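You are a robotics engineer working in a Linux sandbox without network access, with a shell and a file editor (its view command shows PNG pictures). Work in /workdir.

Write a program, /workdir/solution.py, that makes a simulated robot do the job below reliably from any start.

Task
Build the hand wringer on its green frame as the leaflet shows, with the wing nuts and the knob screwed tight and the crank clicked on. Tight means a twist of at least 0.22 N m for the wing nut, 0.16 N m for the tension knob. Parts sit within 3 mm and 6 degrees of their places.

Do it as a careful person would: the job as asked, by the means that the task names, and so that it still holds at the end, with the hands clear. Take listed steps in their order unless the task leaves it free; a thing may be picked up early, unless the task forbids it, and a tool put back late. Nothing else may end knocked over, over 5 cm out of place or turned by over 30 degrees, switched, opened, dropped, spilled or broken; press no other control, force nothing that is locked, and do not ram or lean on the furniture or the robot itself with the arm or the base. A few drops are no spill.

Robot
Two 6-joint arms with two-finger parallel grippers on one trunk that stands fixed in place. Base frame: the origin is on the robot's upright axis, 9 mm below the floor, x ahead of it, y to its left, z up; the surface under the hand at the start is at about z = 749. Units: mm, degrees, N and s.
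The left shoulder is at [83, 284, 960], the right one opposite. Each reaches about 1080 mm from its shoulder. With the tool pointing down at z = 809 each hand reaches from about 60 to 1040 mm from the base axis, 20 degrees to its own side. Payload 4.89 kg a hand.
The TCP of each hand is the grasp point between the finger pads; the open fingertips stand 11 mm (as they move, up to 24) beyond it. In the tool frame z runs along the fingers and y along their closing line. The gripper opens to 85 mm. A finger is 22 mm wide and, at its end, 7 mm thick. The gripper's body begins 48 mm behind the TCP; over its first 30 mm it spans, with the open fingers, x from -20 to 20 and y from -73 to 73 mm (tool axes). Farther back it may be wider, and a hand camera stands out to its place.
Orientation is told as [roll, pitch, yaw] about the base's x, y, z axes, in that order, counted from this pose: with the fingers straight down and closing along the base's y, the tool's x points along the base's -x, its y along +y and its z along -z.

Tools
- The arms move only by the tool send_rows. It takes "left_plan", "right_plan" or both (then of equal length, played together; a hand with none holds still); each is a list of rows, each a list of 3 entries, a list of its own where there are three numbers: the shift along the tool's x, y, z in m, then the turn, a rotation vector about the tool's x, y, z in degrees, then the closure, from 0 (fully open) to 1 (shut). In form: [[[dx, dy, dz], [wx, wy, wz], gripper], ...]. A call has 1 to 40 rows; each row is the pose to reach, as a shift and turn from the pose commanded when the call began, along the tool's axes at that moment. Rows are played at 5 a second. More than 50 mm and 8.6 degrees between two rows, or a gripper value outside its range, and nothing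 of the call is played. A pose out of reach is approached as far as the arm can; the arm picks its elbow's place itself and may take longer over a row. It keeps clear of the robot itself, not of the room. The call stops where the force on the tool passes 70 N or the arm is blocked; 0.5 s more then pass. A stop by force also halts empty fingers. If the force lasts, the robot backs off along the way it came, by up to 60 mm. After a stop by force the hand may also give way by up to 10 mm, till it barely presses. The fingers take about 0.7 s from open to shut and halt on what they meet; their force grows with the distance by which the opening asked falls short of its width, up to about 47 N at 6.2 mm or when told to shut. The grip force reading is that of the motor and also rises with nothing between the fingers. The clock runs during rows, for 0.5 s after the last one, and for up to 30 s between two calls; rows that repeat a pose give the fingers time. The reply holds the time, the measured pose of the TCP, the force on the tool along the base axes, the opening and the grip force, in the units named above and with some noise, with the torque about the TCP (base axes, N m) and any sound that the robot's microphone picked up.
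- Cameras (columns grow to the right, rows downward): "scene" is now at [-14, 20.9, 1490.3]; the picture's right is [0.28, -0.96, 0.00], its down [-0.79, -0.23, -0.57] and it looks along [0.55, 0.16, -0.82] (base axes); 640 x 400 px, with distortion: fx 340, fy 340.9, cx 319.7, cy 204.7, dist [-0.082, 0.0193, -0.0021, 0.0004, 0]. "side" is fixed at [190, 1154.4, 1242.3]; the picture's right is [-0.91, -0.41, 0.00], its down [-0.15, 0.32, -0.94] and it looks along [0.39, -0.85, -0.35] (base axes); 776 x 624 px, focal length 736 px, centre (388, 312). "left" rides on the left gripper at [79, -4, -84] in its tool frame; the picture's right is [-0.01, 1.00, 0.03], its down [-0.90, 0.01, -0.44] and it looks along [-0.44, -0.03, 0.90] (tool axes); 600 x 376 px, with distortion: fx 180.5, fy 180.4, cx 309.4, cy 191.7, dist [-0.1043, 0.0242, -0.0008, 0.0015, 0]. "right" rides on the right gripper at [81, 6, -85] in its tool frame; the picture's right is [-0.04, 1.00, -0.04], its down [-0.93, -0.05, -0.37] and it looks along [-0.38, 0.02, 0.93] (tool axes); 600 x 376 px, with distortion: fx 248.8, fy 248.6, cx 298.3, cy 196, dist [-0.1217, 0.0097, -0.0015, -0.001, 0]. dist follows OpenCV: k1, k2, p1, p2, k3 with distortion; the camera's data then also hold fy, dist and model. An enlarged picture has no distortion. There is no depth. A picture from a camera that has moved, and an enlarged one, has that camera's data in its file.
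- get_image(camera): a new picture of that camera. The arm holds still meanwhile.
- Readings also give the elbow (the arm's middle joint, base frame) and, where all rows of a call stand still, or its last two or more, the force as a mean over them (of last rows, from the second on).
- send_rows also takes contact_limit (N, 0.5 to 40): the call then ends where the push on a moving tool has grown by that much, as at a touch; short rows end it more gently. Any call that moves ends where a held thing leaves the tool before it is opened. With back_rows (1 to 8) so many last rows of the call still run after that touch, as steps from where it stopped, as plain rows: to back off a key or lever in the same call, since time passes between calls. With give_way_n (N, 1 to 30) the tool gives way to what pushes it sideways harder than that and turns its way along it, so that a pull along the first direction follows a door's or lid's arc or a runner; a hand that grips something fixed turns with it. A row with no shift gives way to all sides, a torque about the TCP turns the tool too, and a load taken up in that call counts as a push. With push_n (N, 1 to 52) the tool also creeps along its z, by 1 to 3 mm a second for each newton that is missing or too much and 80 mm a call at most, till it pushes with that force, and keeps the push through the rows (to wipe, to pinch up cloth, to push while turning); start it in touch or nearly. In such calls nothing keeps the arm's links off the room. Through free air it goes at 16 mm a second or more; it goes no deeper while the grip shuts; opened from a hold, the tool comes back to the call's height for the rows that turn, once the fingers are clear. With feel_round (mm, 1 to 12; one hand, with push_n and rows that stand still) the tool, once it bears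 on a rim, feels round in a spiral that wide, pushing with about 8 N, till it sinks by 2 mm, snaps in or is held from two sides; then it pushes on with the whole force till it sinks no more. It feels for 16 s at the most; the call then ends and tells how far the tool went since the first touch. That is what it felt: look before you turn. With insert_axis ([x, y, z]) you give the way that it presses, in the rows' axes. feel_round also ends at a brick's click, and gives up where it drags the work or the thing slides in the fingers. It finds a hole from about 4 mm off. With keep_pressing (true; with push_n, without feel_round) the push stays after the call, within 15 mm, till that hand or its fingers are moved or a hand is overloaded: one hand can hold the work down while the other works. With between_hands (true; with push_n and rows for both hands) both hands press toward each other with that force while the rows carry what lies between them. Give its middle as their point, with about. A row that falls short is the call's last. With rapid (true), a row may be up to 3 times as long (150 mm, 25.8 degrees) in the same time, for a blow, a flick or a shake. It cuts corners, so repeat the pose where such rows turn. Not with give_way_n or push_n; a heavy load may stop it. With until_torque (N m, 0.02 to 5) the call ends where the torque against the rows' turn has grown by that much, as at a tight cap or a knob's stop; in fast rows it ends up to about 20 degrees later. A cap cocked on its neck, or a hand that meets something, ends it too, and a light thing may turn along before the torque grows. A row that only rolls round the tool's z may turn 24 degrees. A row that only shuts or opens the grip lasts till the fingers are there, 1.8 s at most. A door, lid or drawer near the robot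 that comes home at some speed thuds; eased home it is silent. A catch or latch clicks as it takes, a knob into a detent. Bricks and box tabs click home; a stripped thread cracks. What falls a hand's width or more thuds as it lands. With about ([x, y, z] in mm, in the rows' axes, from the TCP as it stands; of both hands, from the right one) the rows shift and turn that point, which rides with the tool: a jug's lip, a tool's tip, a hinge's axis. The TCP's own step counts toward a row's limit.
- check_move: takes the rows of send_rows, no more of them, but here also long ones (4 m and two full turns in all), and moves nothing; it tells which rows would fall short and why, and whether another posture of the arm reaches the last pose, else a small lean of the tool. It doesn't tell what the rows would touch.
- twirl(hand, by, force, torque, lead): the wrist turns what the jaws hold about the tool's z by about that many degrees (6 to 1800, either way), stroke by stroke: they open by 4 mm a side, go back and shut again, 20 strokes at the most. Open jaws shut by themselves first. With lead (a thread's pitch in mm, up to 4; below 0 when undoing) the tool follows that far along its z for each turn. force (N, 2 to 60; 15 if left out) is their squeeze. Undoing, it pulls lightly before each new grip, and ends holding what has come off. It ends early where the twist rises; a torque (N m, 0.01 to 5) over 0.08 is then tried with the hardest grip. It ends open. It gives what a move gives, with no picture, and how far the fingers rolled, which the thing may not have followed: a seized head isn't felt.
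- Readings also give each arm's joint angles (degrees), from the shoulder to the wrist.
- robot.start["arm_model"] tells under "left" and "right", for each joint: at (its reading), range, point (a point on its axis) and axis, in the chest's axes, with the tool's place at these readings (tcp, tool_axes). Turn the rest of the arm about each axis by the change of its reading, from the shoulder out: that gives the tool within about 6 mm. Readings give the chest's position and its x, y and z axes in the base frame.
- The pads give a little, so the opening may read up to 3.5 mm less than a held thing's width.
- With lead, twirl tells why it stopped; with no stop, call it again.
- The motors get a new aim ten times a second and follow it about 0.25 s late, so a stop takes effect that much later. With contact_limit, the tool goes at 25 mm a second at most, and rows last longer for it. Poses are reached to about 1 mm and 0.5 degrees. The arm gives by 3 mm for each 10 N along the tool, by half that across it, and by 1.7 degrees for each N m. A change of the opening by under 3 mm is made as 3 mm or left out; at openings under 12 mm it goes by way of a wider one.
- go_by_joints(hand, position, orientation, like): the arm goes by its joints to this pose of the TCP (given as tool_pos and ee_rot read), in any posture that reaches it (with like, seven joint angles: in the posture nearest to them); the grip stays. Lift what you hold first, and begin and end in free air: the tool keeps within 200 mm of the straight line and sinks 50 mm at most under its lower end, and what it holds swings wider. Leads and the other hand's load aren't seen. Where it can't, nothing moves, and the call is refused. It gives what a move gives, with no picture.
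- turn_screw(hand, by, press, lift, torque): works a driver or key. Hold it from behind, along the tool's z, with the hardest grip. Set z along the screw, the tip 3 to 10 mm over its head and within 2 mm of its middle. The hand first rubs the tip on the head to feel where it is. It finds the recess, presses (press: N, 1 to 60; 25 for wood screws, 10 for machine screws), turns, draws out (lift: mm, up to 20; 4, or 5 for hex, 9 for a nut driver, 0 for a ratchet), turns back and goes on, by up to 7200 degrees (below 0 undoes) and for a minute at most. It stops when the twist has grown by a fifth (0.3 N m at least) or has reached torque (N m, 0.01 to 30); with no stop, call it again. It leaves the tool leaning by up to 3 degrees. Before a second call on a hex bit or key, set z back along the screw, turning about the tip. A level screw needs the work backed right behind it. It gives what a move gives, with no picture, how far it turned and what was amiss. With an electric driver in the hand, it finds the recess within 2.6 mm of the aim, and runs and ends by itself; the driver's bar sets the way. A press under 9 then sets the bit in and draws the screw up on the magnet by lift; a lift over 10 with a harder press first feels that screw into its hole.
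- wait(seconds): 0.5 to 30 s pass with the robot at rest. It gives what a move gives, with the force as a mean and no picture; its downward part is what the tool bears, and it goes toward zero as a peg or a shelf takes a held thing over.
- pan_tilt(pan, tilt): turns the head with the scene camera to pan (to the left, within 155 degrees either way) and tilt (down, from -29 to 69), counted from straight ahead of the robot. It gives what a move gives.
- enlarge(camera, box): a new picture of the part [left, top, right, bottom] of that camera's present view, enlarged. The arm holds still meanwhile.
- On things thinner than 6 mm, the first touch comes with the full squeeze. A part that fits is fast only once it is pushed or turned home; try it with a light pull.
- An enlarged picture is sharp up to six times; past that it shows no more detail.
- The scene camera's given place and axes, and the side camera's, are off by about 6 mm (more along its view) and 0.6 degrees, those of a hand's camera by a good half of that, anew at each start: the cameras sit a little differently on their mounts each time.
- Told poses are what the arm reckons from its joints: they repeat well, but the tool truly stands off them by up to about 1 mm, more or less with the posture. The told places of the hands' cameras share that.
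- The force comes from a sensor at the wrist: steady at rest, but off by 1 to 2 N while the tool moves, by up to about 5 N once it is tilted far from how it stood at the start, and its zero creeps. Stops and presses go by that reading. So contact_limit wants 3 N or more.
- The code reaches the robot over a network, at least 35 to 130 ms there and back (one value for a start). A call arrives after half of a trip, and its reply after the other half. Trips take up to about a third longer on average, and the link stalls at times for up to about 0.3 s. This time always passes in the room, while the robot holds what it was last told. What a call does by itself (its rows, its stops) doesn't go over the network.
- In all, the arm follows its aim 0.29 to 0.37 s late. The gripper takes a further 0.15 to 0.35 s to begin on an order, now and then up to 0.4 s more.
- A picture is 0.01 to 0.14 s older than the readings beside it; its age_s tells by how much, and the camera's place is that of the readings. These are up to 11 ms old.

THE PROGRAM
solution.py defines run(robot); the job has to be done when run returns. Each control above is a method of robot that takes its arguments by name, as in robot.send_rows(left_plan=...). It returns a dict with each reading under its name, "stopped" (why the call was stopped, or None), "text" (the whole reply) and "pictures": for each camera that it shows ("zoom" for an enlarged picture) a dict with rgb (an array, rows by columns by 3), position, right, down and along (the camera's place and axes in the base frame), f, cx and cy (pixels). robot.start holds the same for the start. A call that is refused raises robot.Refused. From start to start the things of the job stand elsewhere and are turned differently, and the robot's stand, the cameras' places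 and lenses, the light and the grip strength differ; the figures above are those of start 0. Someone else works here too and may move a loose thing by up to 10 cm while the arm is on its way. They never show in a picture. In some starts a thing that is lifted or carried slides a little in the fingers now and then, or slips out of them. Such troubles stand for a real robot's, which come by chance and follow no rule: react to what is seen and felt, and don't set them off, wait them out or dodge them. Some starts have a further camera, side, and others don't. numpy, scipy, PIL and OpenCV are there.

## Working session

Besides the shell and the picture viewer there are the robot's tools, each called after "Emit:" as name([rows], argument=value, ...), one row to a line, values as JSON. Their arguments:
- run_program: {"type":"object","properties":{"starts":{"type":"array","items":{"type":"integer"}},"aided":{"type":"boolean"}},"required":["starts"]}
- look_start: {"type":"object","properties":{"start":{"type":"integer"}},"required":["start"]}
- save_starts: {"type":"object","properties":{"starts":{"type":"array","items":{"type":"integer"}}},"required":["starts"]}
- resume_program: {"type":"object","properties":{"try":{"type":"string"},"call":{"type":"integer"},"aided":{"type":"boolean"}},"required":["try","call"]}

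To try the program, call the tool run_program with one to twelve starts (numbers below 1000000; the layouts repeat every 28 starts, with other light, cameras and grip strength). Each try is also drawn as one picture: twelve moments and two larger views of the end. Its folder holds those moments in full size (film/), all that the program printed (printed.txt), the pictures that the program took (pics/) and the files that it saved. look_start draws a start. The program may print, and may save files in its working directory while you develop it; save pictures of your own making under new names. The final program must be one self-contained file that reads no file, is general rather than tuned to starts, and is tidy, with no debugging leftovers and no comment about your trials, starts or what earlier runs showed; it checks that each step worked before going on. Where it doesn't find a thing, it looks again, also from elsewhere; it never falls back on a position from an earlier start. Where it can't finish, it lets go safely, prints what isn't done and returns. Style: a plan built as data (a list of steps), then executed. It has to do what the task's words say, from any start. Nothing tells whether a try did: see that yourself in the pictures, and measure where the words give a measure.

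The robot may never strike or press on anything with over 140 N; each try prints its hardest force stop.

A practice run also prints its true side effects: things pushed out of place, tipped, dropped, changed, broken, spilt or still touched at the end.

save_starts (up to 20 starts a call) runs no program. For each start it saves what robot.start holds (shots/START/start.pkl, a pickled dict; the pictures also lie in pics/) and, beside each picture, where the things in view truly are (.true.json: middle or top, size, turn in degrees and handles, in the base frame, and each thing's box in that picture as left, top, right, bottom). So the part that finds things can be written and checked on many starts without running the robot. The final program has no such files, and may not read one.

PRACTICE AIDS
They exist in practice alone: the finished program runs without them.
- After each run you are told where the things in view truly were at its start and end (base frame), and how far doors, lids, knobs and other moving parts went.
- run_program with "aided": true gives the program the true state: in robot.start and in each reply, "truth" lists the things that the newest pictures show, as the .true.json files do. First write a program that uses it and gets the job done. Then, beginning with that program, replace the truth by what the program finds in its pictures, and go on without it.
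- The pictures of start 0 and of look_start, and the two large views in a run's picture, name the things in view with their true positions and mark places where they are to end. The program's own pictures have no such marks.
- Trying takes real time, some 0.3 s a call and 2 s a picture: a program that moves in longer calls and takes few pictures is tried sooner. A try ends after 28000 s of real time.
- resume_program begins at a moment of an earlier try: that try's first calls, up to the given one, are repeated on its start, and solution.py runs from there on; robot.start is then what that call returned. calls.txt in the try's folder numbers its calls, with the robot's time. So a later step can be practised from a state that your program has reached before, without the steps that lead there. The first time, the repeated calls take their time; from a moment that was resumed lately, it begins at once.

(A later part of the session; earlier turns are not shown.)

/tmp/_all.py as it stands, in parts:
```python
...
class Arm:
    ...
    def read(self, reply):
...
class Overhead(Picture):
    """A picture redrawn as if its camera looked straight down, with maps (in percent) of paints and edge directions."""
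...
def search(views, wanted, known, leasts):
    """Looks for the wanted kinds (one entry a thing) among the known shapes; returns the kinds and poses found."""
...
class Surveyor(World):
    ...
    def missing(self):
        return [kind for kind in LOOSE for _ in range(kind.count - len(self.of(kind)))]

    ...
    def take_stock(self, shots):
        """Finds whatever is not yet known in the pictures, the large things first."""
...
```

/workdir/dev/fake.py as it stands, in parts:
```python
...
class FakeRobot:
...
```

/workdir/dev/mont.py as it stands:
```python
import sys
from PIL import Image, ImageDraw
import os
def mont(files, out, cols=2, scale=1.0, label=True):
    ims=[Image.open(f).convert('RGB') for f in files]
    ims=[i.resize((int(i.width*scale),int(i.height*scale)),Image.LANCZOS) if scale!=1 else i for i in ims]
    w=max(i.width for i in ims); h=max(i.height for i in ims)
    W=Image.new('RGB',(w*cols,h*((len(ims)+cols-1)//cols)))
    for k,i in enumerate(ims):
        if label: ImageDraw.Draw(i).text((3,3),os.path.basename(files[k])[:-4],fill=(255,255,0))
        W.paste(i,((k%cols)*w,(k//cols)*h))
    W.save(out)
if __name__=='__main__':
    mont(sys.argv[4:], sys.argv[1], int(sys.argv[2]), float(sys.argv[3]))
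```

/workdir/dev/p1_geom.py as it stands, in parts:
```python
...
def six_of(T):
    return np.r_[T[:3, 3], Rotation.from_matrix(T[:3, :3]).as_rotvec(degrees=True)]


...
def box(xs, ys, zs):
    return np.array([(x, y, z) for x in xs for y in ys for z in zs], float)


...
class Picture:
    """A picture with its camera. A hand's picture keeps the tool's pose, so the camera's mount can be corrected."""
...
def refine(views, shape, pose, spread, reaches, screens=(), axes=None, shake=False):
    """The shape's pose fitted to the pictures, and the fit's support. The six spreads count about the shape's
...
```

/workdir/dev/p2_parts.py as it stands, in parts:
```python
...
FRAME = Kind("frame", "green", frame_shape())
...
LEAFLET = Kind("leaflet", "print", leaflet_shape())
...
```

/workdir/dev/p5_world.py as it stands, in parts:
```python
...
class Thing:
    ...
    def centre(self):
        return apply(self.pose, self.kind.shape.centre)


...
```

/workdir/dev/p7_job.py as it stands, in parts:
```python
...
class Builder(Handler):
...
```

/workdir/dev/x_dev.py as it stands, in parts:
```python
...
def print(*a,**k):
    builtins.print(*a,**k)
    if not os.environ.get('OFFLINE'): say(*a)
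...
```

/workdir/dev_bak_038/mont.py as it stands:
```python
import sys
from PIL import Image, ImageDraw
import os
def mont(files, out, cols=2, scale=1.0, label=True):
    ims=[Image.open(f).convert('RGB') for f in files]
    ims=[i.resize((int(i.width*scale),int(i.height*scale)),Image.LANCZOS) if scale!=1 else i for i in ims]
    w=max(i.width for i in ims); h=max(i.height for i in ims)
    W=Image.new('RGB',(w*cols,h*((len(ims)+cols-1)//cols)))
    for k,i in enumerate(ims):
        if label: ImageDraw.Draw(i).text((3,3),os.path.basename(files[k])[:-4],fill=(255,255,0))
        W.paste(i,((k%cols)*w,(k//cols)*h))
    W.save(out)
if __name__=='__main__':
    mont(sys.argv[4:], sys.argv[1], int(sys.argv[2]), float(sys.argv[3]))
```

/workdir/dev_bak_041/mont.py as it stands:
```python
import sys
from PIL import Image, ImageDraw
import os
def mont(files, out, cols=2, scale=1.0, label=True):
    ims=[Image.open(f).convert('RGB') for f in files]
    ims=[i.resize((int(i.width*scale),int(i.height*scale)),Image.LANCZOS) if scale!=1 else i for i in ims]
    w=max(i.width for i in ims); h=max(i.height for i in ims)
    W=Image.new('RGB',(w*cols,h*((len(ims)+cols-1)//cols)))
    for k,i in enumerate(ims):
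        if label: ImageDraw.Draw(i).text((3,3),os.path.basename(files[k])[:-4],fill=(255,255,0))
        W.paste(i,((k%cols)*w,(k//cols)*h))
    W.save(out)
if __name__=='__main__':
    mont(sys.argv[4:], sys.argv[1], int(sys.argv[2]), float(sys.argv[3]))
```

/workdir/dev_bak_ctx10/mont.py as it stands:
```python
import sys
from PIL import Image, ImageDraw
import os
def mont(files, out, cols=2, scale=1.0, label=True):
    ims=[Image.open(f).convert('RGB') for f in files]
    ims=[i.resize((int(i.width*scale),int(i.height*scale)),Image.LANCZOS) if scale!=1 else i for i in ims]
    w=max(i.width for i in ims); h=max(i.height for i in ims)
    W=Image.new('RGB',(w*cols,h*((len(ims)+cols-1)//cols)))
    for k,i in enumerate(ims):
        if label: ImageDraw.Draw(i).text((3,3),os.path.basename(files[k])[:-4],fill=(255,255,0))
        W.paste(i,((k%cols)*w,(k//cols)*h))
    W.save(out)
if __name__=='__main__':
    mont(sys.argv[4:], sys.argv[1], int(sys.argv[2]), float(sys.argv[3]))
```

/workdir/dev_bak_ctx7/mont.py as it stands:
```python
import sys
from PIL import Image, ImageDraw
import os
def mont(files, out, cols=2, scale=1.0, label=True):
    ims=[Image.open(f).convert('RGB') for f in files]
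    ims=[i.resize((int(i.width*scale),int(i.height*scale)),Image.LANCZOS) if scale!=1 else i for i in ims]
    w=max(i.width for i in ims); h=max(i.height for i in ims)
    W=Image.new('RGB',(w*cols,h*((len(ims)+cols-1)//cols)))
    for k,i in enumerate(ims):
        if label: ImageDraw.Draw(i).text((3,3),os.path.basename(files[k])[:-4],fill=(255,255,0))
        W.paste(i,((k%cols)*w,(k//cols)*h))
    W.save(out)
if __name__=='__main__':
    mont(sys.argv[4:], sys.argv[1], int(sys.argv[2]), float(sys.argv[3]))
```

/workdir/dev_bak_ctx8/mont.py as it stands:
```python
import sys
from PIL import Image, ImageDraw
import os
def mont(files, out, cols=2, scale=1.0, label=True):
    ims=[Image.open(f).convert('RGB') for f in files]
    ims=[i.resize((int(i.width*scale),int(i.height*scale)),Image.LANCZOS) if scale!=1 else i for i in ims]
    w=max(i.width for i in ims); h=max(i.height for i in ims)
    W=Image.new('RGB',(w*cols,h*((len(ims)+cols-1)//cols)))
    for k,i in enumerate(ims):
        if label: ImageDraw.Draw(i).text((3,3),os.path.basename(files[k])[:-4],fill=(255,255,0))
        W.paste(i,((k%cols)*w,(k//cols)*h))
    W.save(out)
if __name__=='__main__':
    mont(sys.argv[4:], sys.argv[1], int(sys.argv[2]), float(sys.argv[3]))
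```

```bash
cd /workdir/runs/042_start270; ls; ls pics | grep png | head -70 | tr '\n' ' '; head -50 calls.txt | cut -c1-110
```

```text
calls.txt
film
film.png
pics
printed.txt
solution.py
000_left.png 000_right.png 000_scene.png 000_side.png 005_scene.png 009_left.png 010_zoom.png 013_left.png 014_zoom.png 016_zoom.png 019_zoom.png 024_right.png 025_zoom.png 027_zoom.png 030_zoom.png 032_zoom.png 035_zoom.png 037_zoom.png 041_zoom.png 044_zoom.png 046_zoom.png 049_zoom.png 053_zoom.png 056_zoom.png 060_zoom.png 062_zoom.png 064_zoom.png 067_zoom.png 070_zoom.png 072_zoom.png 076_zoom.png 078_zoom.png 082_zoom.png 084_zoom.png 086_zoom.png 089_zoom.png 093_zoom.png 095_zoom.png 099_zoom.png 101_zoom.png 103_zoom.png 106_zoom.png 111_zoom.png 113_zoom.png 117_zoom.png 119_zoom.png 123_zoom.png 125_zoom.png 127_zoom.png 129_zoom.png 133_zoom.png 135_zoom.png 139_zoom.png 141_zoom.png 143_zoom.png 145_zoom.png 1 4.3 s send_rows
2 8.5 s send_rows
3 9.7 s pan_tilt
4 9.8 s get_image
5 16.3 s send_rows
6 18.4 s send_rows
7 18.4 s get_image
8 19.1 s enlarge
9 25.1 s send_rows
10 25.1 s get_image
11 25.8 s enlarge
12 29.3 s send_rows
13 29.3 s enlarge
14 35.3 s send_rows
15 35.4 s enlarge
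16 39.7 s send_rows
17 45.5 s send_rows
18 47.2 s send_rows
19 47.2 s get_image
20 47.9 s enlarge
21 50.4 s send_rows
22 50.5 s enlarge
23 55.6 s send_rows
24 55.6 s enlarge
25 59.0 s send_rows
26 59.1 s enlarge
27 63.0 s send_rows
28 63.0 s enlarge
29 65.5 s send_rows
30 65.5 s enlarge
31 70.4 s send_rows
32 74.2 s send_rows
33 74.3 s enlarge
34 77.4 s send_rows
35 77.5 s enlarge
36 80.7 s send_rows
37 80.8 s enlarge
38 83.2 s send_rows
39 83.3 s enlarge
40 116.0 s send_rows
41 120.6 s send_rows
42 120.7 s enlarge
43 124.0 s send_rows
44 124.1 s enlarge
45 129.4 s send_rows
46 133.6 s send_rows
47 133.7 s enlarge
48 137.0 s send_rows
49 137.1 s enlarge
50 140.4 s send_rows
```

View /workdir/runs/042_start270/film.png

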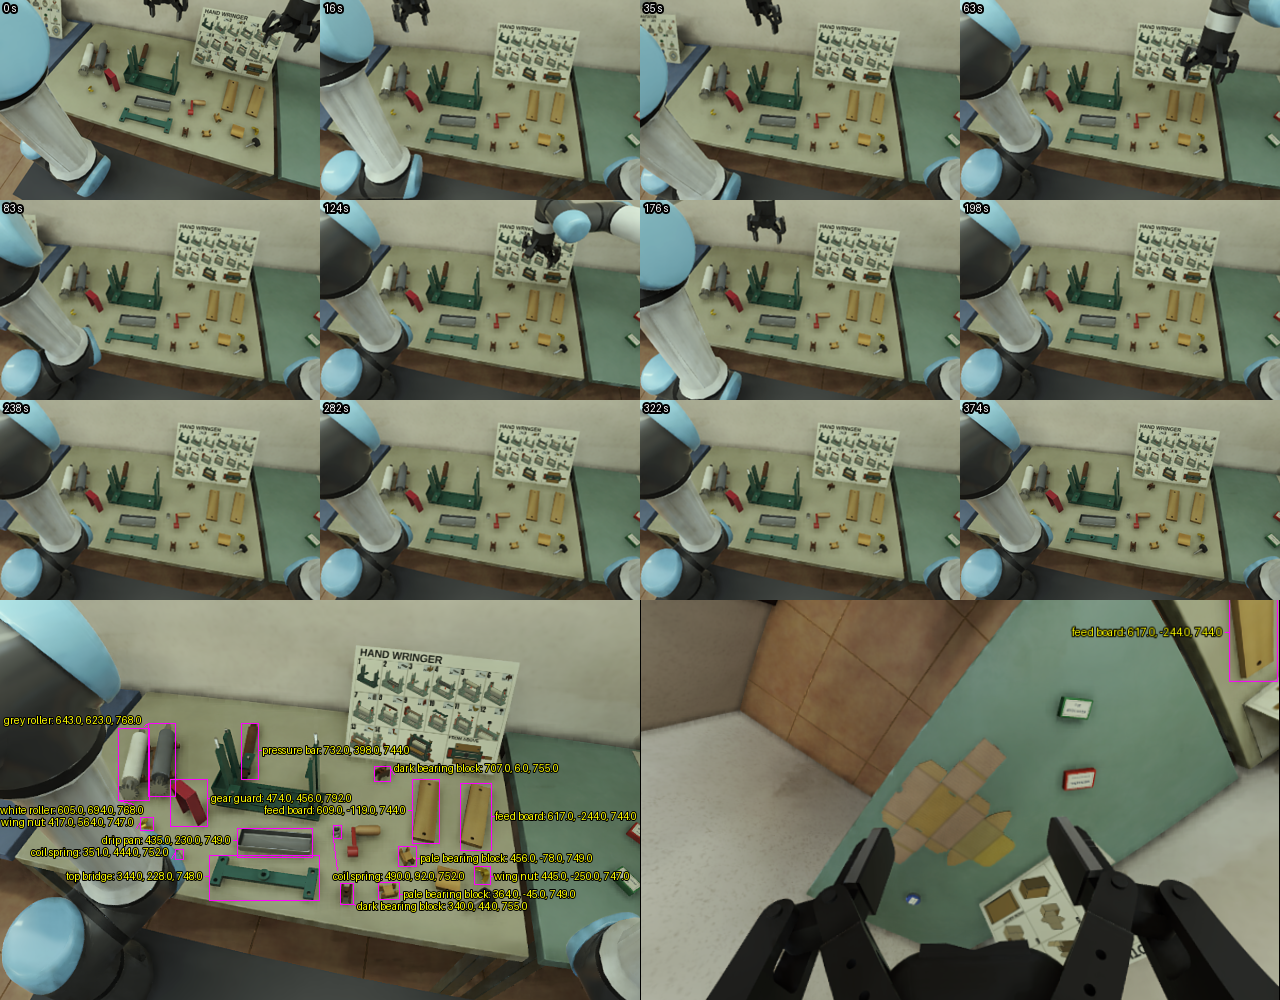

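```bash
cd /workdir/dev && cat lib.py; cat fake.py | head -50; cat ../runs/042_start270/pics/041_zoom.json; ls ../shots | tr '\n' ' '
```

```text
import glob,sys,json,os
os.environ["OFFLINE"]="1"
_src=''.join(open('/workdir/dev/'+f).read() for f in open('/workdir/dev/PARTS').read().split()+['x_dev.py'])
open('/tmp/_all.py','w').write(_src)
exec(compile(_src,'/tmp/_all.py','exec'))
K={k.name:k for k in LOOSE}
def pic(d):
    p=Picture({k:d[k] for k in ('rgb','f','fy','cx','cy','dist')},d['pose'],d['tool']); p.cam=d.get('cam'); return p
def truth_things(T):
    table=np.median([t['foot_top_z'][0] for t in T if 'roller' not in t['name']]); out=[]
    for t in T:
        k=K[t['name']]; x,y,z=t['centre']
        yaw=t['yaw']+(0 if k in (GREY,WHITE,NUT,PALE,DARK) else 90)
        out.append(Thing(k,shift(x,y,table)@turn(z=yaw)@k.faces[k is NUT]))
    return table,out
def runpic(run,n,mounts):
    '''picture n of a run, with calibrated camera; mounts = [(mount,told_mount)]*2'''
    R=glob.glob(f'/workdir/runs/{run}')[0]; k=[int(l.split()[0]) for l in open(R+'/calls.txt') if l.split()[-1] in('enlarge','get_image')].index(n)
    f=[q for q in sorted(glob.glob(R+'/pics/*.png'),key=lambda q:int(q.split('/')[-1].split('_')[0])) if '/000_' not in q][k]; d=json.load(open(f[:-3]+'json')); d['rgb']=np.array(Image.open(f).convert('RGB'))
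    return d
def calpic(run,n,state,hand=None):
    '''picture n of a run with its calibrated camera'''
    st=pickle.load(open(state,'rb')); d=runpic(run,n,None)
    m,tm=st['arms'][hand or 0][:2]; tool=camera_pose(d)@inv(tm)
    return Picture(d,tool@m,tool)
def crop(p,items,pts,size=300,pad=1.3):
    uv=p.project(pts); c=(uv.min(0)+uv.max(0))/2; h=np.ptp(uv,axis=0).max()/2*pad; s=size/(2*h)
    im=draw(p,items,s,False); M=np.float32([[1,0,size/2-(c[0]+.5)*s],[0,1,size/2-(c[1]+.5)*s]])
    return cv2.warpAffine(im,M,(size,size))[::-1,::-1]
KA={k.name:k for k in list(globals().values()) if isinstance(k,Kind)}
def cases(run):
    f=open(f'/workdir/runs/{run}/cases.pkl','rb')
    while True:
        try: c=pickle.load(f)
        except EOFError: return
        c['run']=run; yield c
def casepic(c):
    p=Picture(runpic(c['run'],c['n'],None),c['cam'],c['tool'])
    return p,[(KA[n].shape,T) for n,T,s in c['things'] if s!='held']+[(gripper(round(min(max(c['gap'],0),85)),False),c['tool'])]
# offline stand-in: perfect motion, no pictures; used to test planning only
class FakeRobot:
    Refused=type('Refused',(Exception,),{})
    def __init__(s,n):
        s.start=pickle.load(open(f'/workdir/shots/{n}/start.pkl','rb')); s.state=dict(s.start); s.rows=0; s.calls=0; s.w=None; s._n=0
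        s.T={}
        for a in ('left','right'):
            T=shift(*s.start[a+'_tool_pos']); T[:3,:3]=Rotation.from_euler('xyz',s.start[a+'_ee_rot'],degrees=True).as_matrix()@DOWN[:3,:3]; s.T[a]=T
    def send_rows(s,left_plan=None,right_plan=None,**k):
        s.calls+=1
        for a,rows in (('left',left_plan),('right',right_plan)):
            if not rows: continue
            assert len(rows)<=40
            P=[np.eye(4)]+[motion(np.r_[np.array(r[0])*1000,r[1]]) for r in rows]
            for A,B in zip(P,P[1:]):
                d,an=apart(A,B); d6=six_of(inv(A)@B)
                assert d<=50.01 and (an<=8.6 or (d<.5 and an<=24 and np.linalg.norm(d6[3:5])<.3)),(d,an)
            s.rows+=len(rows); s.T[a]=s.T[a]@P[-1]
            s.state[a+'_tool_pos']=list(s.T[a][:3,3]); s.state[a+'_ee_rot']=list(Rotation.from_matrix((s.T[a]@inv(DOWN))[:3,:3]).as_euler('xyz',degrees=True))
            s.state[a+'_finger_gap']=max(85*(1-rows[-1][2]),getattr(s,'width',0))
        s.state['stopped']='touch' if k.get('contact_limit') and getattr(s,'touch',0) else None
        return dict(s.state)
    def wait(s,**k): return dict(s.state)
def faked(cls):
    class F(cls):
        def locate(s,arm,thing,*a): return True
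        def pick(s,arm,thing,grasp): s.robot.width=grasp.width; super().pick(arm,thing,grasp)
        def measure_load(s,arm,also=()): return type('P',(),{'tool':np.eye(4)})
        def sight(s,arm,points): return s.frame.pose
        def sits(s,arm,thing,seat): thing.pose=seat; return True
        def stands(s,*a): return True
        def let_go(s,*a): s.robot.width=0; super().let_go(*a)
        def set_down(s,arm,rest):
            t=arm.load.thing; super().set_down(arm,rest)
            if any(np.allclose(rest[2,:3],f[2,:3]) for f in t.kind.toppling): t.pose=shift(*rest[:2,3],s.table)@turn(z=heading(rest[:3,1])-90)@t.kind.faces[0]
        def draw_out(s,thing): s.drawn=thing; s.robot.width=5; return super().draw_out(thing)
        def find_again(s,*a):
            t=getattr(s,'drawn',None); s.drawn=None
            if t and t not in s.things: t.state='loose'; t.pose=lifted(t.pose,-4); s.things.append(t); return True
            return False
        def press_on(s,step,thing):
            seat = s.frame.pose @ step.seat
            s.prod(thing, apply(seat, [(0, -31, 0)]), seat[:3, 1] * [1, 1, 0])
    return F
{"position": [328.7, 241.6, 1204.9], "right": [0.092, 0.9957, 0.0146], "down": [0.9704, -0.093, 0.223], "along": [0.2234, -0.0065, -0.9747], "f": 381.8, "cx": 315.9, "cy": 260.0, "age_s": 0.037}0 1 10 11 12 13 14 15 16 17 18 19 2 20 21 22 23 24 25 26 27 3 4 5 6 7 8 9 
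```

```bash
cd /workdir/dev && R=../runs/042_start270/pics; python3 mont.py /tmp/m.jpg 3 0.75 $R/0{10,14,41,44,60,72}_zoom.png $R/0{76,78,82}_zoom.png
```

```text
(no output)
```

View /tmp/m.jpg

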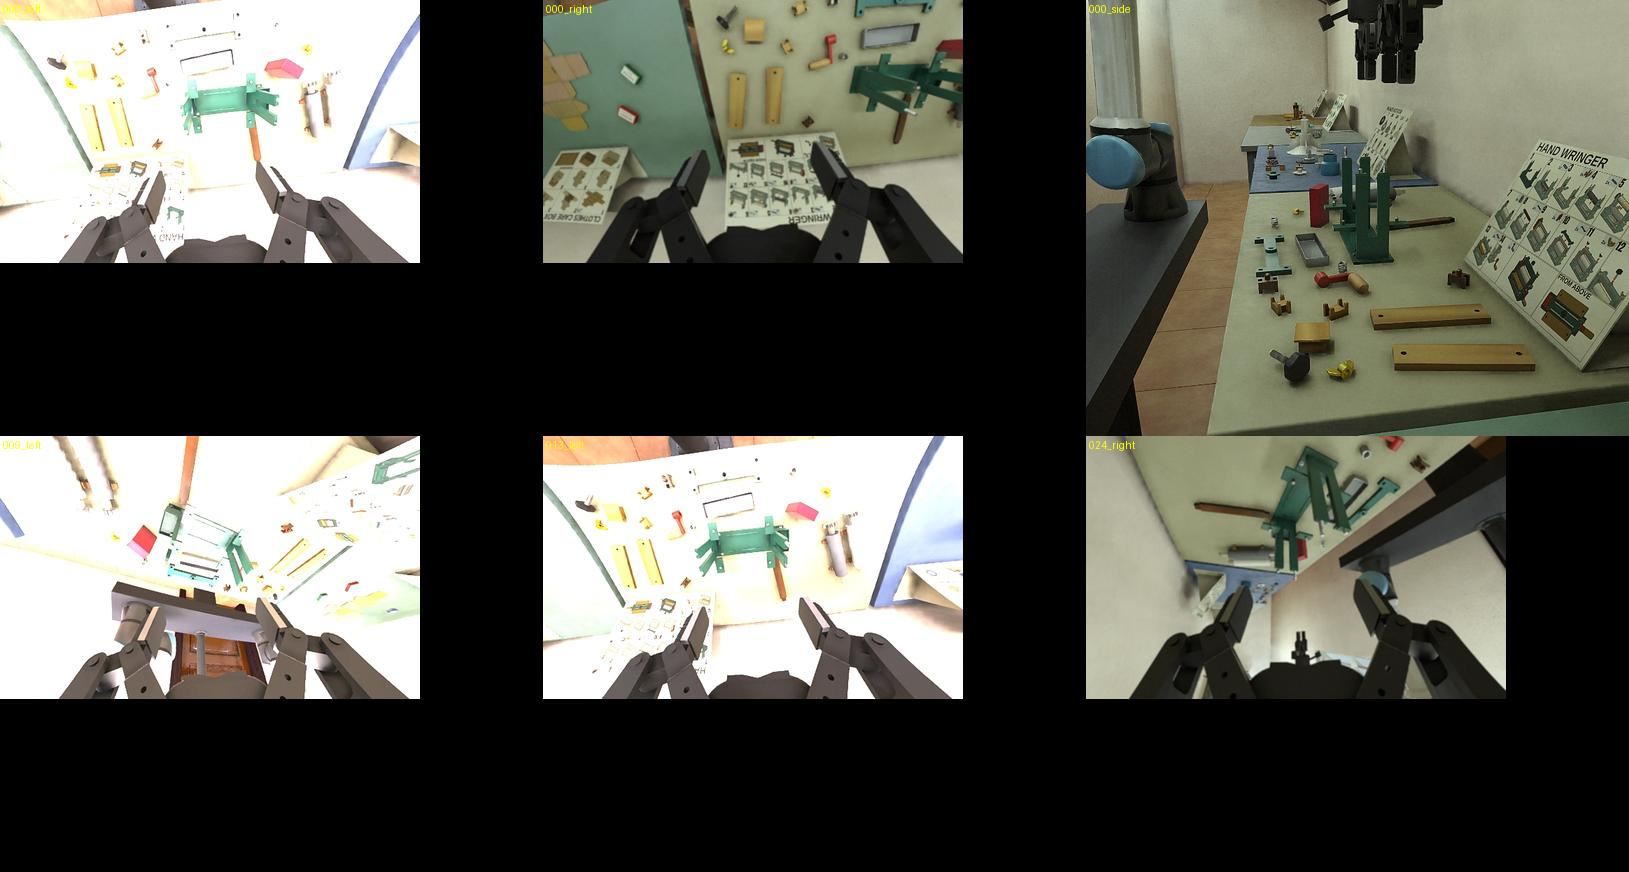

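```bash
cd /workdir/dev && R=../runs/042_start270/pics; python3 mont.py /tmp/m.jpg 3 0.7 $R/000_left.png $R/000_right.png $R/000_side.png $R/009_left.png $R/013_left.png $R/024_right.png; cat > /tmp/b.py <<'EOF'
import glob,numpy as np,json
from PIL import Image
rows=[]
for R in sorted(glob.glob('/workdir/runs/*/pics'))+sorted(glob.glob('/workdir/shots/*/pics')):
    o=[]
    for cam in('left','right','scene'):
        f=sorted(glob.glob(R+f'/*_{cam}.png'))[:2]
        a=[np.array(Image.open(q).convert('RGB')) for q in f]
        o.append([(int(x.mean()),round(float((x.min(2)>250).mean()),2)) for x in a])
    rows.append((R.split('/')[-2],o))
seen={}
for n,o in rows: seen[n.split('start')[-1]]=o if len(o[0])>1 or n.split('start')[-1] not in seen else seen[n.split('start')[-1]]
print(len(seen))
for c,cam in enumerate(('left','right','scene')):
    v=sorted(((o[c][-1][0],n,o[c]) for n,o in seen.items() if len(o[c])>1))
    print(cam,len(v),v[:4],v[-6:])
    v=sorted(((o[c][0][0],n,o[c][0][1]) for n,o in seen.items() if o[c]))
    print(cam,'first',len(v),v[:5],v[-5:])
EOF
python3 /tmp/b.py
```

```text
118
left 75 [(47, '209', [(62, 0.0), (47, 0.0)]), (79, '212', [(98, 0.0), (79, 0.0)]), (79, '223', [(87, 0.0), (79, 0.0)]), (81, '211', [(91, 0.0), (81, 0.0)])] [(129, '225', [(141, 0.0), (129, 0.0)]), (134, '233', [(131, 0.0), (134, 0.0)]), (134, '263', [(112, 0.0), (134, 0.0)]), (151, '244', [(158, 0.02), (151, 0.0)]), (152, '232', [(151, 0.02), (152, 0.06)]), (214, '270', [(225, 0.67), (214, 0.6)])]
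left first 118 [(62, '209', 0.0), (77, '219', 0.0), (87, '223', 0.0), (88, '9', 0.0), (89, '17', 0.0)] [(150, '256', 0.0), (151, '232', 0.02), (158, '244', 0.02), (169, '115', 0.03), (225, '270', 0.67)]
right 72 [(67, '237', [(64, 0.0), (67, 0.0)]), (84, '219', [(82, 0.0), (84, 0.0)]), (89, '228', [(85, 0.0), (89, 0.0)]), (89, '229', [(106, 0.0), (89, 0.0)])] [(138, '251', [(138, 0.0), (138, 0.0)]), (140, '207', [(136, 0.0), (140, 0.0)]), (140, '252', [(134, 0.0), (140, 0.0)]), (143, '250', [(151, 0.0), (143, 0.0)]), (151, '256', [(144, 0.0), (151, 0.0)]), (158, '244', [(148, 0.0), (158, 0.0)])]
right first 118 [(64, '237', 0.0), (81, '117', 0.0), (82, '219', 0.0), (82, '272', 0.0), (85, '228', 0.0)] [(143, '249', 0.0), (144, '256', 0.0), (148, '244', 0.0), (151, '250', 0.0), (155, '16', 0.01)]
scene 91 [(91, '32', [(89, 0.0), (91, 0.0)]), (93, '211', [(92, 0.0), (93, 0.0)]), (97, '238', [(98, 0.0), (97, 0.0)]), (99, '219', [(98, 0.0), (99, 0.0)])] [(141, '213', [(131, 0.0), (141, 0.0)]), (142, '230', [(132, 0.0), (142, 0.0)]), (145, '251', [(142, 0.0), (145, 0.0)]), (146, '263', [(147, 0.0), (146, 0.0)]), (149, '31', [(149, 0.0), (149, 0.0)]), (150, '123', [(148, 0.0), (150, 0.01)])]
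scene first 118 [(89, '32', 0.0), (92, '211', 0.0), (93, '17', 0.0), (97, '2', 0.0), (97, '21', 0.0)] [(142, '251', 0.0), (143, '18', 0.0), (147, '263', 0.0), (148, '123', 0.0), (149, '31', 0.0)]
```

View /tmp/m.jpg

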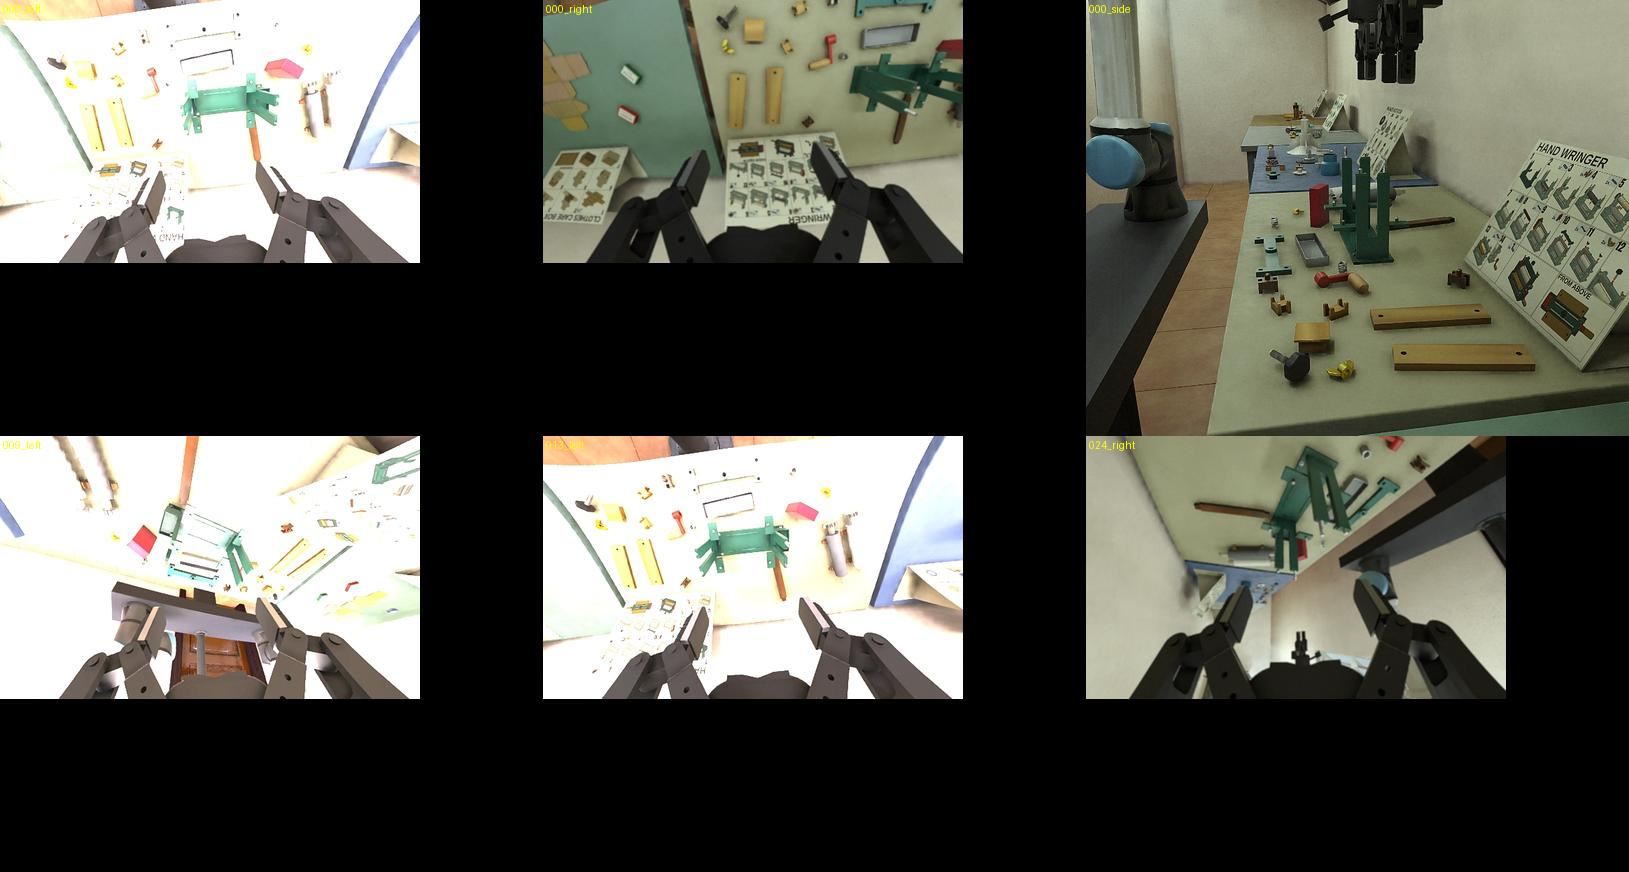

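Emit:
save_starts(starts=[5000,5001,5002,5003,5004,5005,5006,5007,5008,5009,5010,5011,5012,5013,5014,5015,5016,5017,5018,5019])

```text
shots/5000: start.pkl, pics/000_scene.true.json, pics/000_right.true.json, pics/000_left.true.json, pics/000_side.true.json
shots/5001: start.pkl, pics/000_scene.true.json, pics/000_right.true.json, pics/000_left.true.json, pics/000_side.true.json
shots/5002: start.pkl, pics/000_scene.true.json, pics/000_right.true.json, pics/000_left.true.json, pics/000_side.true.json
shots/5003: start.pkl, pics/000_scene.true.json, pics/000_right.true.json, pics/000_left.true.json, pics/000_side.true.json
shots/5004: start.pkl, pics/000_scene.true.json, pics/000_right.true.json, pics/000_left.true.json, pics/000_side.true.json
shots/5005: start.pkl, pics/000_scene.true.json, pics/000_right.true.json, pics/000_left.true.json, pics/000_side.true.json
shots/5006: start.pkl, pics/000_scene.true.json, pics/000_right.true.json, pics/000_left.true.json, pics/000_side.true.json
shots/5007: start.pkl, pics/000_scene.true.json, pics/000_right.true.json, pics/000_left.true.json, pics/000_side.true.json
shots/5008: start.pkl, pics/000_scene.true.json, pics/000_right.true.json, pics/000_left.true.json, pics/000_side.true.json
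shots/5009: start.pkl, pics/000_scene.true.json, pics/000_right.true.json, pics/000_left.true.json, pics/000_side.true.json
shots/5010: start.pkl, pics/000_scene.true.json, pics/000_right.true.json, pics/000_left.true.json, pics/000_side.true.json
shots/5011: start.pkl, pics/000_scene.true.json, pics/000_right.true.json, pics/000_left.true.json, pics/000_side.true.json
shots/5012: start.pkl, pics/000_scene.true.json, pics/000_right.true.json, pics/000_left.true.json, pics/000_side.true.json
shots/5013: start.pkl, pics/000_scene.true.json, pics/000_right.true.json, pics/000_left.true.json, pics/000_side.true.json
shots/5014: start.pkl, pics/000_scene.true.json, pics/000_right.true.json, pics/000_left.true.json, pics/000_side.true.json
shots/5015: start.pkl, pics/000_scene.true.json, pics/000_right.true.json, pics/000_left.true.json, pics/000_side.true.json
shots/5016: start.pkl, pics/000_scene.true.json, pics/000_right.true.json, pics/000_left.true.json, pics/000_side.true.json
shots/5017: start.pkl, pics/000_scene.true.json, pics/000_right.true.json, pics/000_left.true.json, pics/000_side.true.json
shots/5018: start.pkl, pics/000_scene.true.json, pics/000_right.true.json, pics/000_left.true.json, pics/000_side.true.json
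shots/5019: start.pkl, pics/000_scene.true.json, pics/000_right.true.json, pics/000_left.true.json, pics/000_side.true.json
```

```bash
cd /workdir; du -sh shots runs; df -h /workdir | tail -1
```

```text
247M	shots
9.0G	runs
/dev/vda        252G   11G   71G  14% /
```

Emit:
save_starts(starts=[5020,5021,5022,5023,5024,5025,5026,5027,5028,5029,5030,5031,5032,5033,5034,5035,5036,5037,5038,5039])

```text
shots/5020: start.pkl, pics/000_scene.true.json, pics/000_right.true.json, pics/000_left.true.json, pics/000_side.true.json
shots/5021: start.pkl, pics/000_scene.true.json, pics/000_right.true.json, pics/000_left.true.json, pics/000_side.true.json
shots/5022: start.pkl, pics/000_scene.true.json, pics/000_right.true.json, pics/000_left.true.json, pics/000_side.true.json
shots/5023: start.pkl, pics/000_scene.true.json, pics/000_right.true.json, pics/000_left.true.json, pics/000_side.true.json
shots/5024: start.pkl, pics/000_scene.true.json, pics/000_right.true.json, pics/000_left.true.json, pics/000_side.true.json
shots/5025: start.pkl, pics/000_scene.true.json, pics/000_right.true.json, pics/000_left.true.json, pics/000_side.true.json
shots/5026: start.pkl, pics/000_scene.true.json, pics/000_right.true.json, pics/000_left.true.json, pics/000_side.true.json
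shots/5027: start.pkl, pics/000_scene.true.json, pics/000_right.true.json, pics/000_left.true.json, pics/000_side.true.json
shots/5028: start.pkl, pics/000_scene.true.json, pics/000_right.true.json, pics/000_left.true.json, pics/000_side.true.json
shots/5029: start.pkl, pics/000_scene.true.json, pics/000_right.true.json, pics/000_left.true.json, pics/000_side.true.json
shots/5030: start.pkl, pics/000_scene.true.json, pics/000_right.true.json, pics/000_left.true.json, pics/000_side.true.json
shots/5031: start.pkl, pics/000_scene.true.json, pics/000_right.true.json, pics/000_left.true.json, pics/000_side.true.json
shots/5032: start.pkl, pics/000_scene.true.json, pics/000_right.true.json, pics/000_left.true.json, pics/000_side.true.json
shots/5033: start.pkl, pics/000_scene.true.json, pics/000_right.true.json, pics/000_left.true.json, pics/000_side.true.json
shots/5034: start.pkl, pics/000_scene.true.json, pics/000_right.true.json, pics/000_left.true.json, pics/000_side.true.json
shots/5035: start.pkl, pics/000_scene.true.json, pics/000_right.true.json, pics/000_left.true.json, pics/000_side.true.json
shots/5036: start.pkl, pics/000_scene.true.json, pics/000_right.true.json, pics/000_left.true.json, pics/000_side.true.json
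shots/5037: start.pkl, pics/000_scene.true.json, pics/000_right.true.json, pics/000_left.true.json, pics/000_side.true.json
shots/5038: start.pkl, pics/000_scene.true.json, pics/000_right.true.json, pics/000_left.true.json, pics/000_side.true.json
shots/5039: start.pkl, pics/000_scene.true.json, pics/000_right.true.json, pics/000_left.true.json, pics/000_side.true.json
```

Emit:
save_starts(starts=[5040,5041,5042,5043,5044,5045,5046,5047,5048,5049,5050,5051,5052,5053,5054,5055,5056,5057,5058,5059])

```text
shots/5040: start.pkl, pics/000_scene.true.json, pics/000_right.true.json, pics/000_left.true.json, pics/000_side.true.json
shots/5041: start.pkl, pics/000_scene.true.json, pics/000_right.true.json, pics/000_left.true.json, pics/000_side.true.json
shots/5042: start.pkl, pics/000_scene.true.json, pics/000_right.true.json, pics/000_left.true.json, pics/000_side.true.json
shots/5043: start.pkl, pics/000_scene.true.json, pics/000_right.true.json, pics/000_left.true.json, pics/000_side.true.json
shots/5044: start.pkl, pics/000_scene.true.json, pics/000_right.true.json, pics/000_left.true.json, pics/000_side.true.json
shots/5045: start.pkl, pics/000_scene.true.json, pics/000_right.true.json, pics/000_left.true.json, pics/000_side.true.json
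shots/5046: start.pkl, pics/000_scene.true.json, pics/000_right.true.json, pics/000_left.true.json, pics/000_side.true.json
shots/5047: start.pkl, pics/000_scene.true.json, pics/000_right.true.json, pics/000_left.true.json, pics/000_side.true.json
shots/5048: start.pkl, pics/000_scene.true.json, pics/000_right.true.json, pics/000_left.true.json, pics/000_side.true.json
shots/5049: start.pkl, pics/000_scene.true.json, pics/000_right.true.json, pics/000_left.true.json, pics/000_side.true.json
shots/5050: start.pkl, pics/000_scene.true.json, pics/000_right.true.json, pics/000_left.true.json, pics/000_side.true.json
shots/5051: start.pkl, pics/000_scene.true.json, pics/000_right.true.json, pics/000_left.true.json, pics/000_side.true.json
shots/5052: start.pkl, pics/000_scene.true.json, pics/000_right.true.json, pics/000_left.true.json, pics/000_side.true.json
shots/5053: start.pkl, pics/000_scene.true.json, pics/000_right.true.json, pics/000_left.true.json, pics/000_side.true.json
shots/5054: start.pkl, pics/000_scene.true.json, pics/000_right.true.json, pics/000_left.true.json, pics/000_side.true.json
shots/5055: start.pkl, pics/000_scene.true.json, pics/000_right.true.json, pics/000_left.true.json, pics/000_side.true.json
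shots/5056: start.pkl, pics/000_scene.true.json, pics/000_right.true.json, pics/000_left.true.json, pics/000_side.true.json
shots/5057: start.pkl, pics/000_scene.true.json, pics/000_right.true.json, pics/000_left.true.json, pics/000_side.true.json
shots/5058: start.pkl, pics/000_scene.true.json, pics/000_right.true.json, pics/000_left.true.json, pics/000_side.true.json
shots/5059: start.pkl, pics/000_scene.true.json, pics/000_right.true.json, pics/000_left.true.json, pics/000_side.true.json
```

```bash
python3 /tmp/b.py | grep "first\|^[0-9]"
```

```text
178
left first 178 [(62, '209', 0.0), (77, '219', 0.0), (87, '223', 0.0), (88, '9', 0.0), (89, '17', 0.0)] [(156, '5023', 0.0), (158, '244', 0.02), (168, '5044', 0.0), (169, '115', 0.03), (225, '270', 0.67)]
right first 178 [(64, '237', 0.0), (69, '5033', 0.0), (81, '117', 0.0), (82, '219', 0.0), (82, '272', 0.0)] [(148, '244', 0.0), (148, '5027', 0.0), (151, '250', 0.0), (154, '5028', 0.0), (155, '16', 0.01)]
scene first 178 [(89, '32', 0.0), (92, '211', 0.0), (92, '5025', 0.0), (92, '5036', 0.0), (93, '17', 0.0)] [(148, '123', 0.0), (149, '31', 0.0), (150, '5027', 0.0), (157, '5028', 0.0), (160, '5059', 0.0)]
```

```bash
cd /workdir/dev && cat > /tmp/g.py <<'EOF'
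import sys; sys.argv=['x']
exec(open('lib.py').read()); exec(open('fake.py').read())
R='../runs/042_start270/pics/'
def P(n):
    f=glob.glob(R+'%03d_*.png'%n)[0]; d=json.load(open(f[:-3]+'json')); d['rgb']=np.array(Image.open(f).convert('RGB')); return Picture(d)
w=Builder(FakeRobot(0)); sc=P(5)
v=Overhead(sc,box((350,1150),(-400,600),(738,738+260)),[])
F=search([v],[FRAME],[],(0.4,))[0][1]; L=search([v],[LEAFLET],[],(0.28,))[0][1]
F,s=refine([P(n) for n in (25,27,30,32)],FRAME.shape,F,(8,8,8,.05,.05,2),(10,8,6,4,3,2)); print(six_of(F),s); F[2,3]=738
w.things=[Thing(FRAME,F,'fixed'),Thing(LEAFLET,L,'fixed')]; w.frame=w.things[0]
ps=[P(n) for n in (10,14,16,19,25,27,30,32,35,37,41,44,46,49)]
print([round(float((p.rgb.min(2)>250).mean()),2) for p in ps])
w.take_stock([(p,None) for p in ps]); print([(t.kind.name,t.centre[:2].round()) for t in w.things]); print('missing',[k.name for k in w.missing()])
EOF
python3 /tmp/g.py; R=../runs/042_start270/pics; python3 mont.py /tmp/m.jpg 2 1 $R/0{46,49,64,67}_zoom.png
```

```text
weak leaflet 0.34
[561.45 266.47 737.72  -0.01   0.04   0.25] 0.7180002300569197
[0.58, 0.61, 0.67, 0.65, 0.0, 0.0, 0.0, 0.0, 0.0, 0.0, 0.52, 0.75, 0.59, 0.59]
weak pressure bar 0.46
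weak coil spring 0.46
[('frame', array([561., 282.])), ('leaflet', array([855., -94.])), ('feed board', array([ 616., -243.])), ('wooden stand', array([ 410., -169.])), ('feed board', array([ 607., -118.])), ('crank', array([480.,  27.])), ('gear guard', array([471., 455.])), ('tension knob', array([ 369., -233.])), ('wing nut', array([ 443., -248.])), ('wing nut', array([414., 563.])), ('pale bearing block', array([456., -76.])), ('pale bearing block', array([363., -43.])), ('pressure bar', array([730., 397.])), ('coil spring', array([488.,  91.]))]
missing ['top bridge', 'grey roller', 'white roller', 'drip pan', 'dark bearing block', 'dark bearing block', 'coil spring']
```

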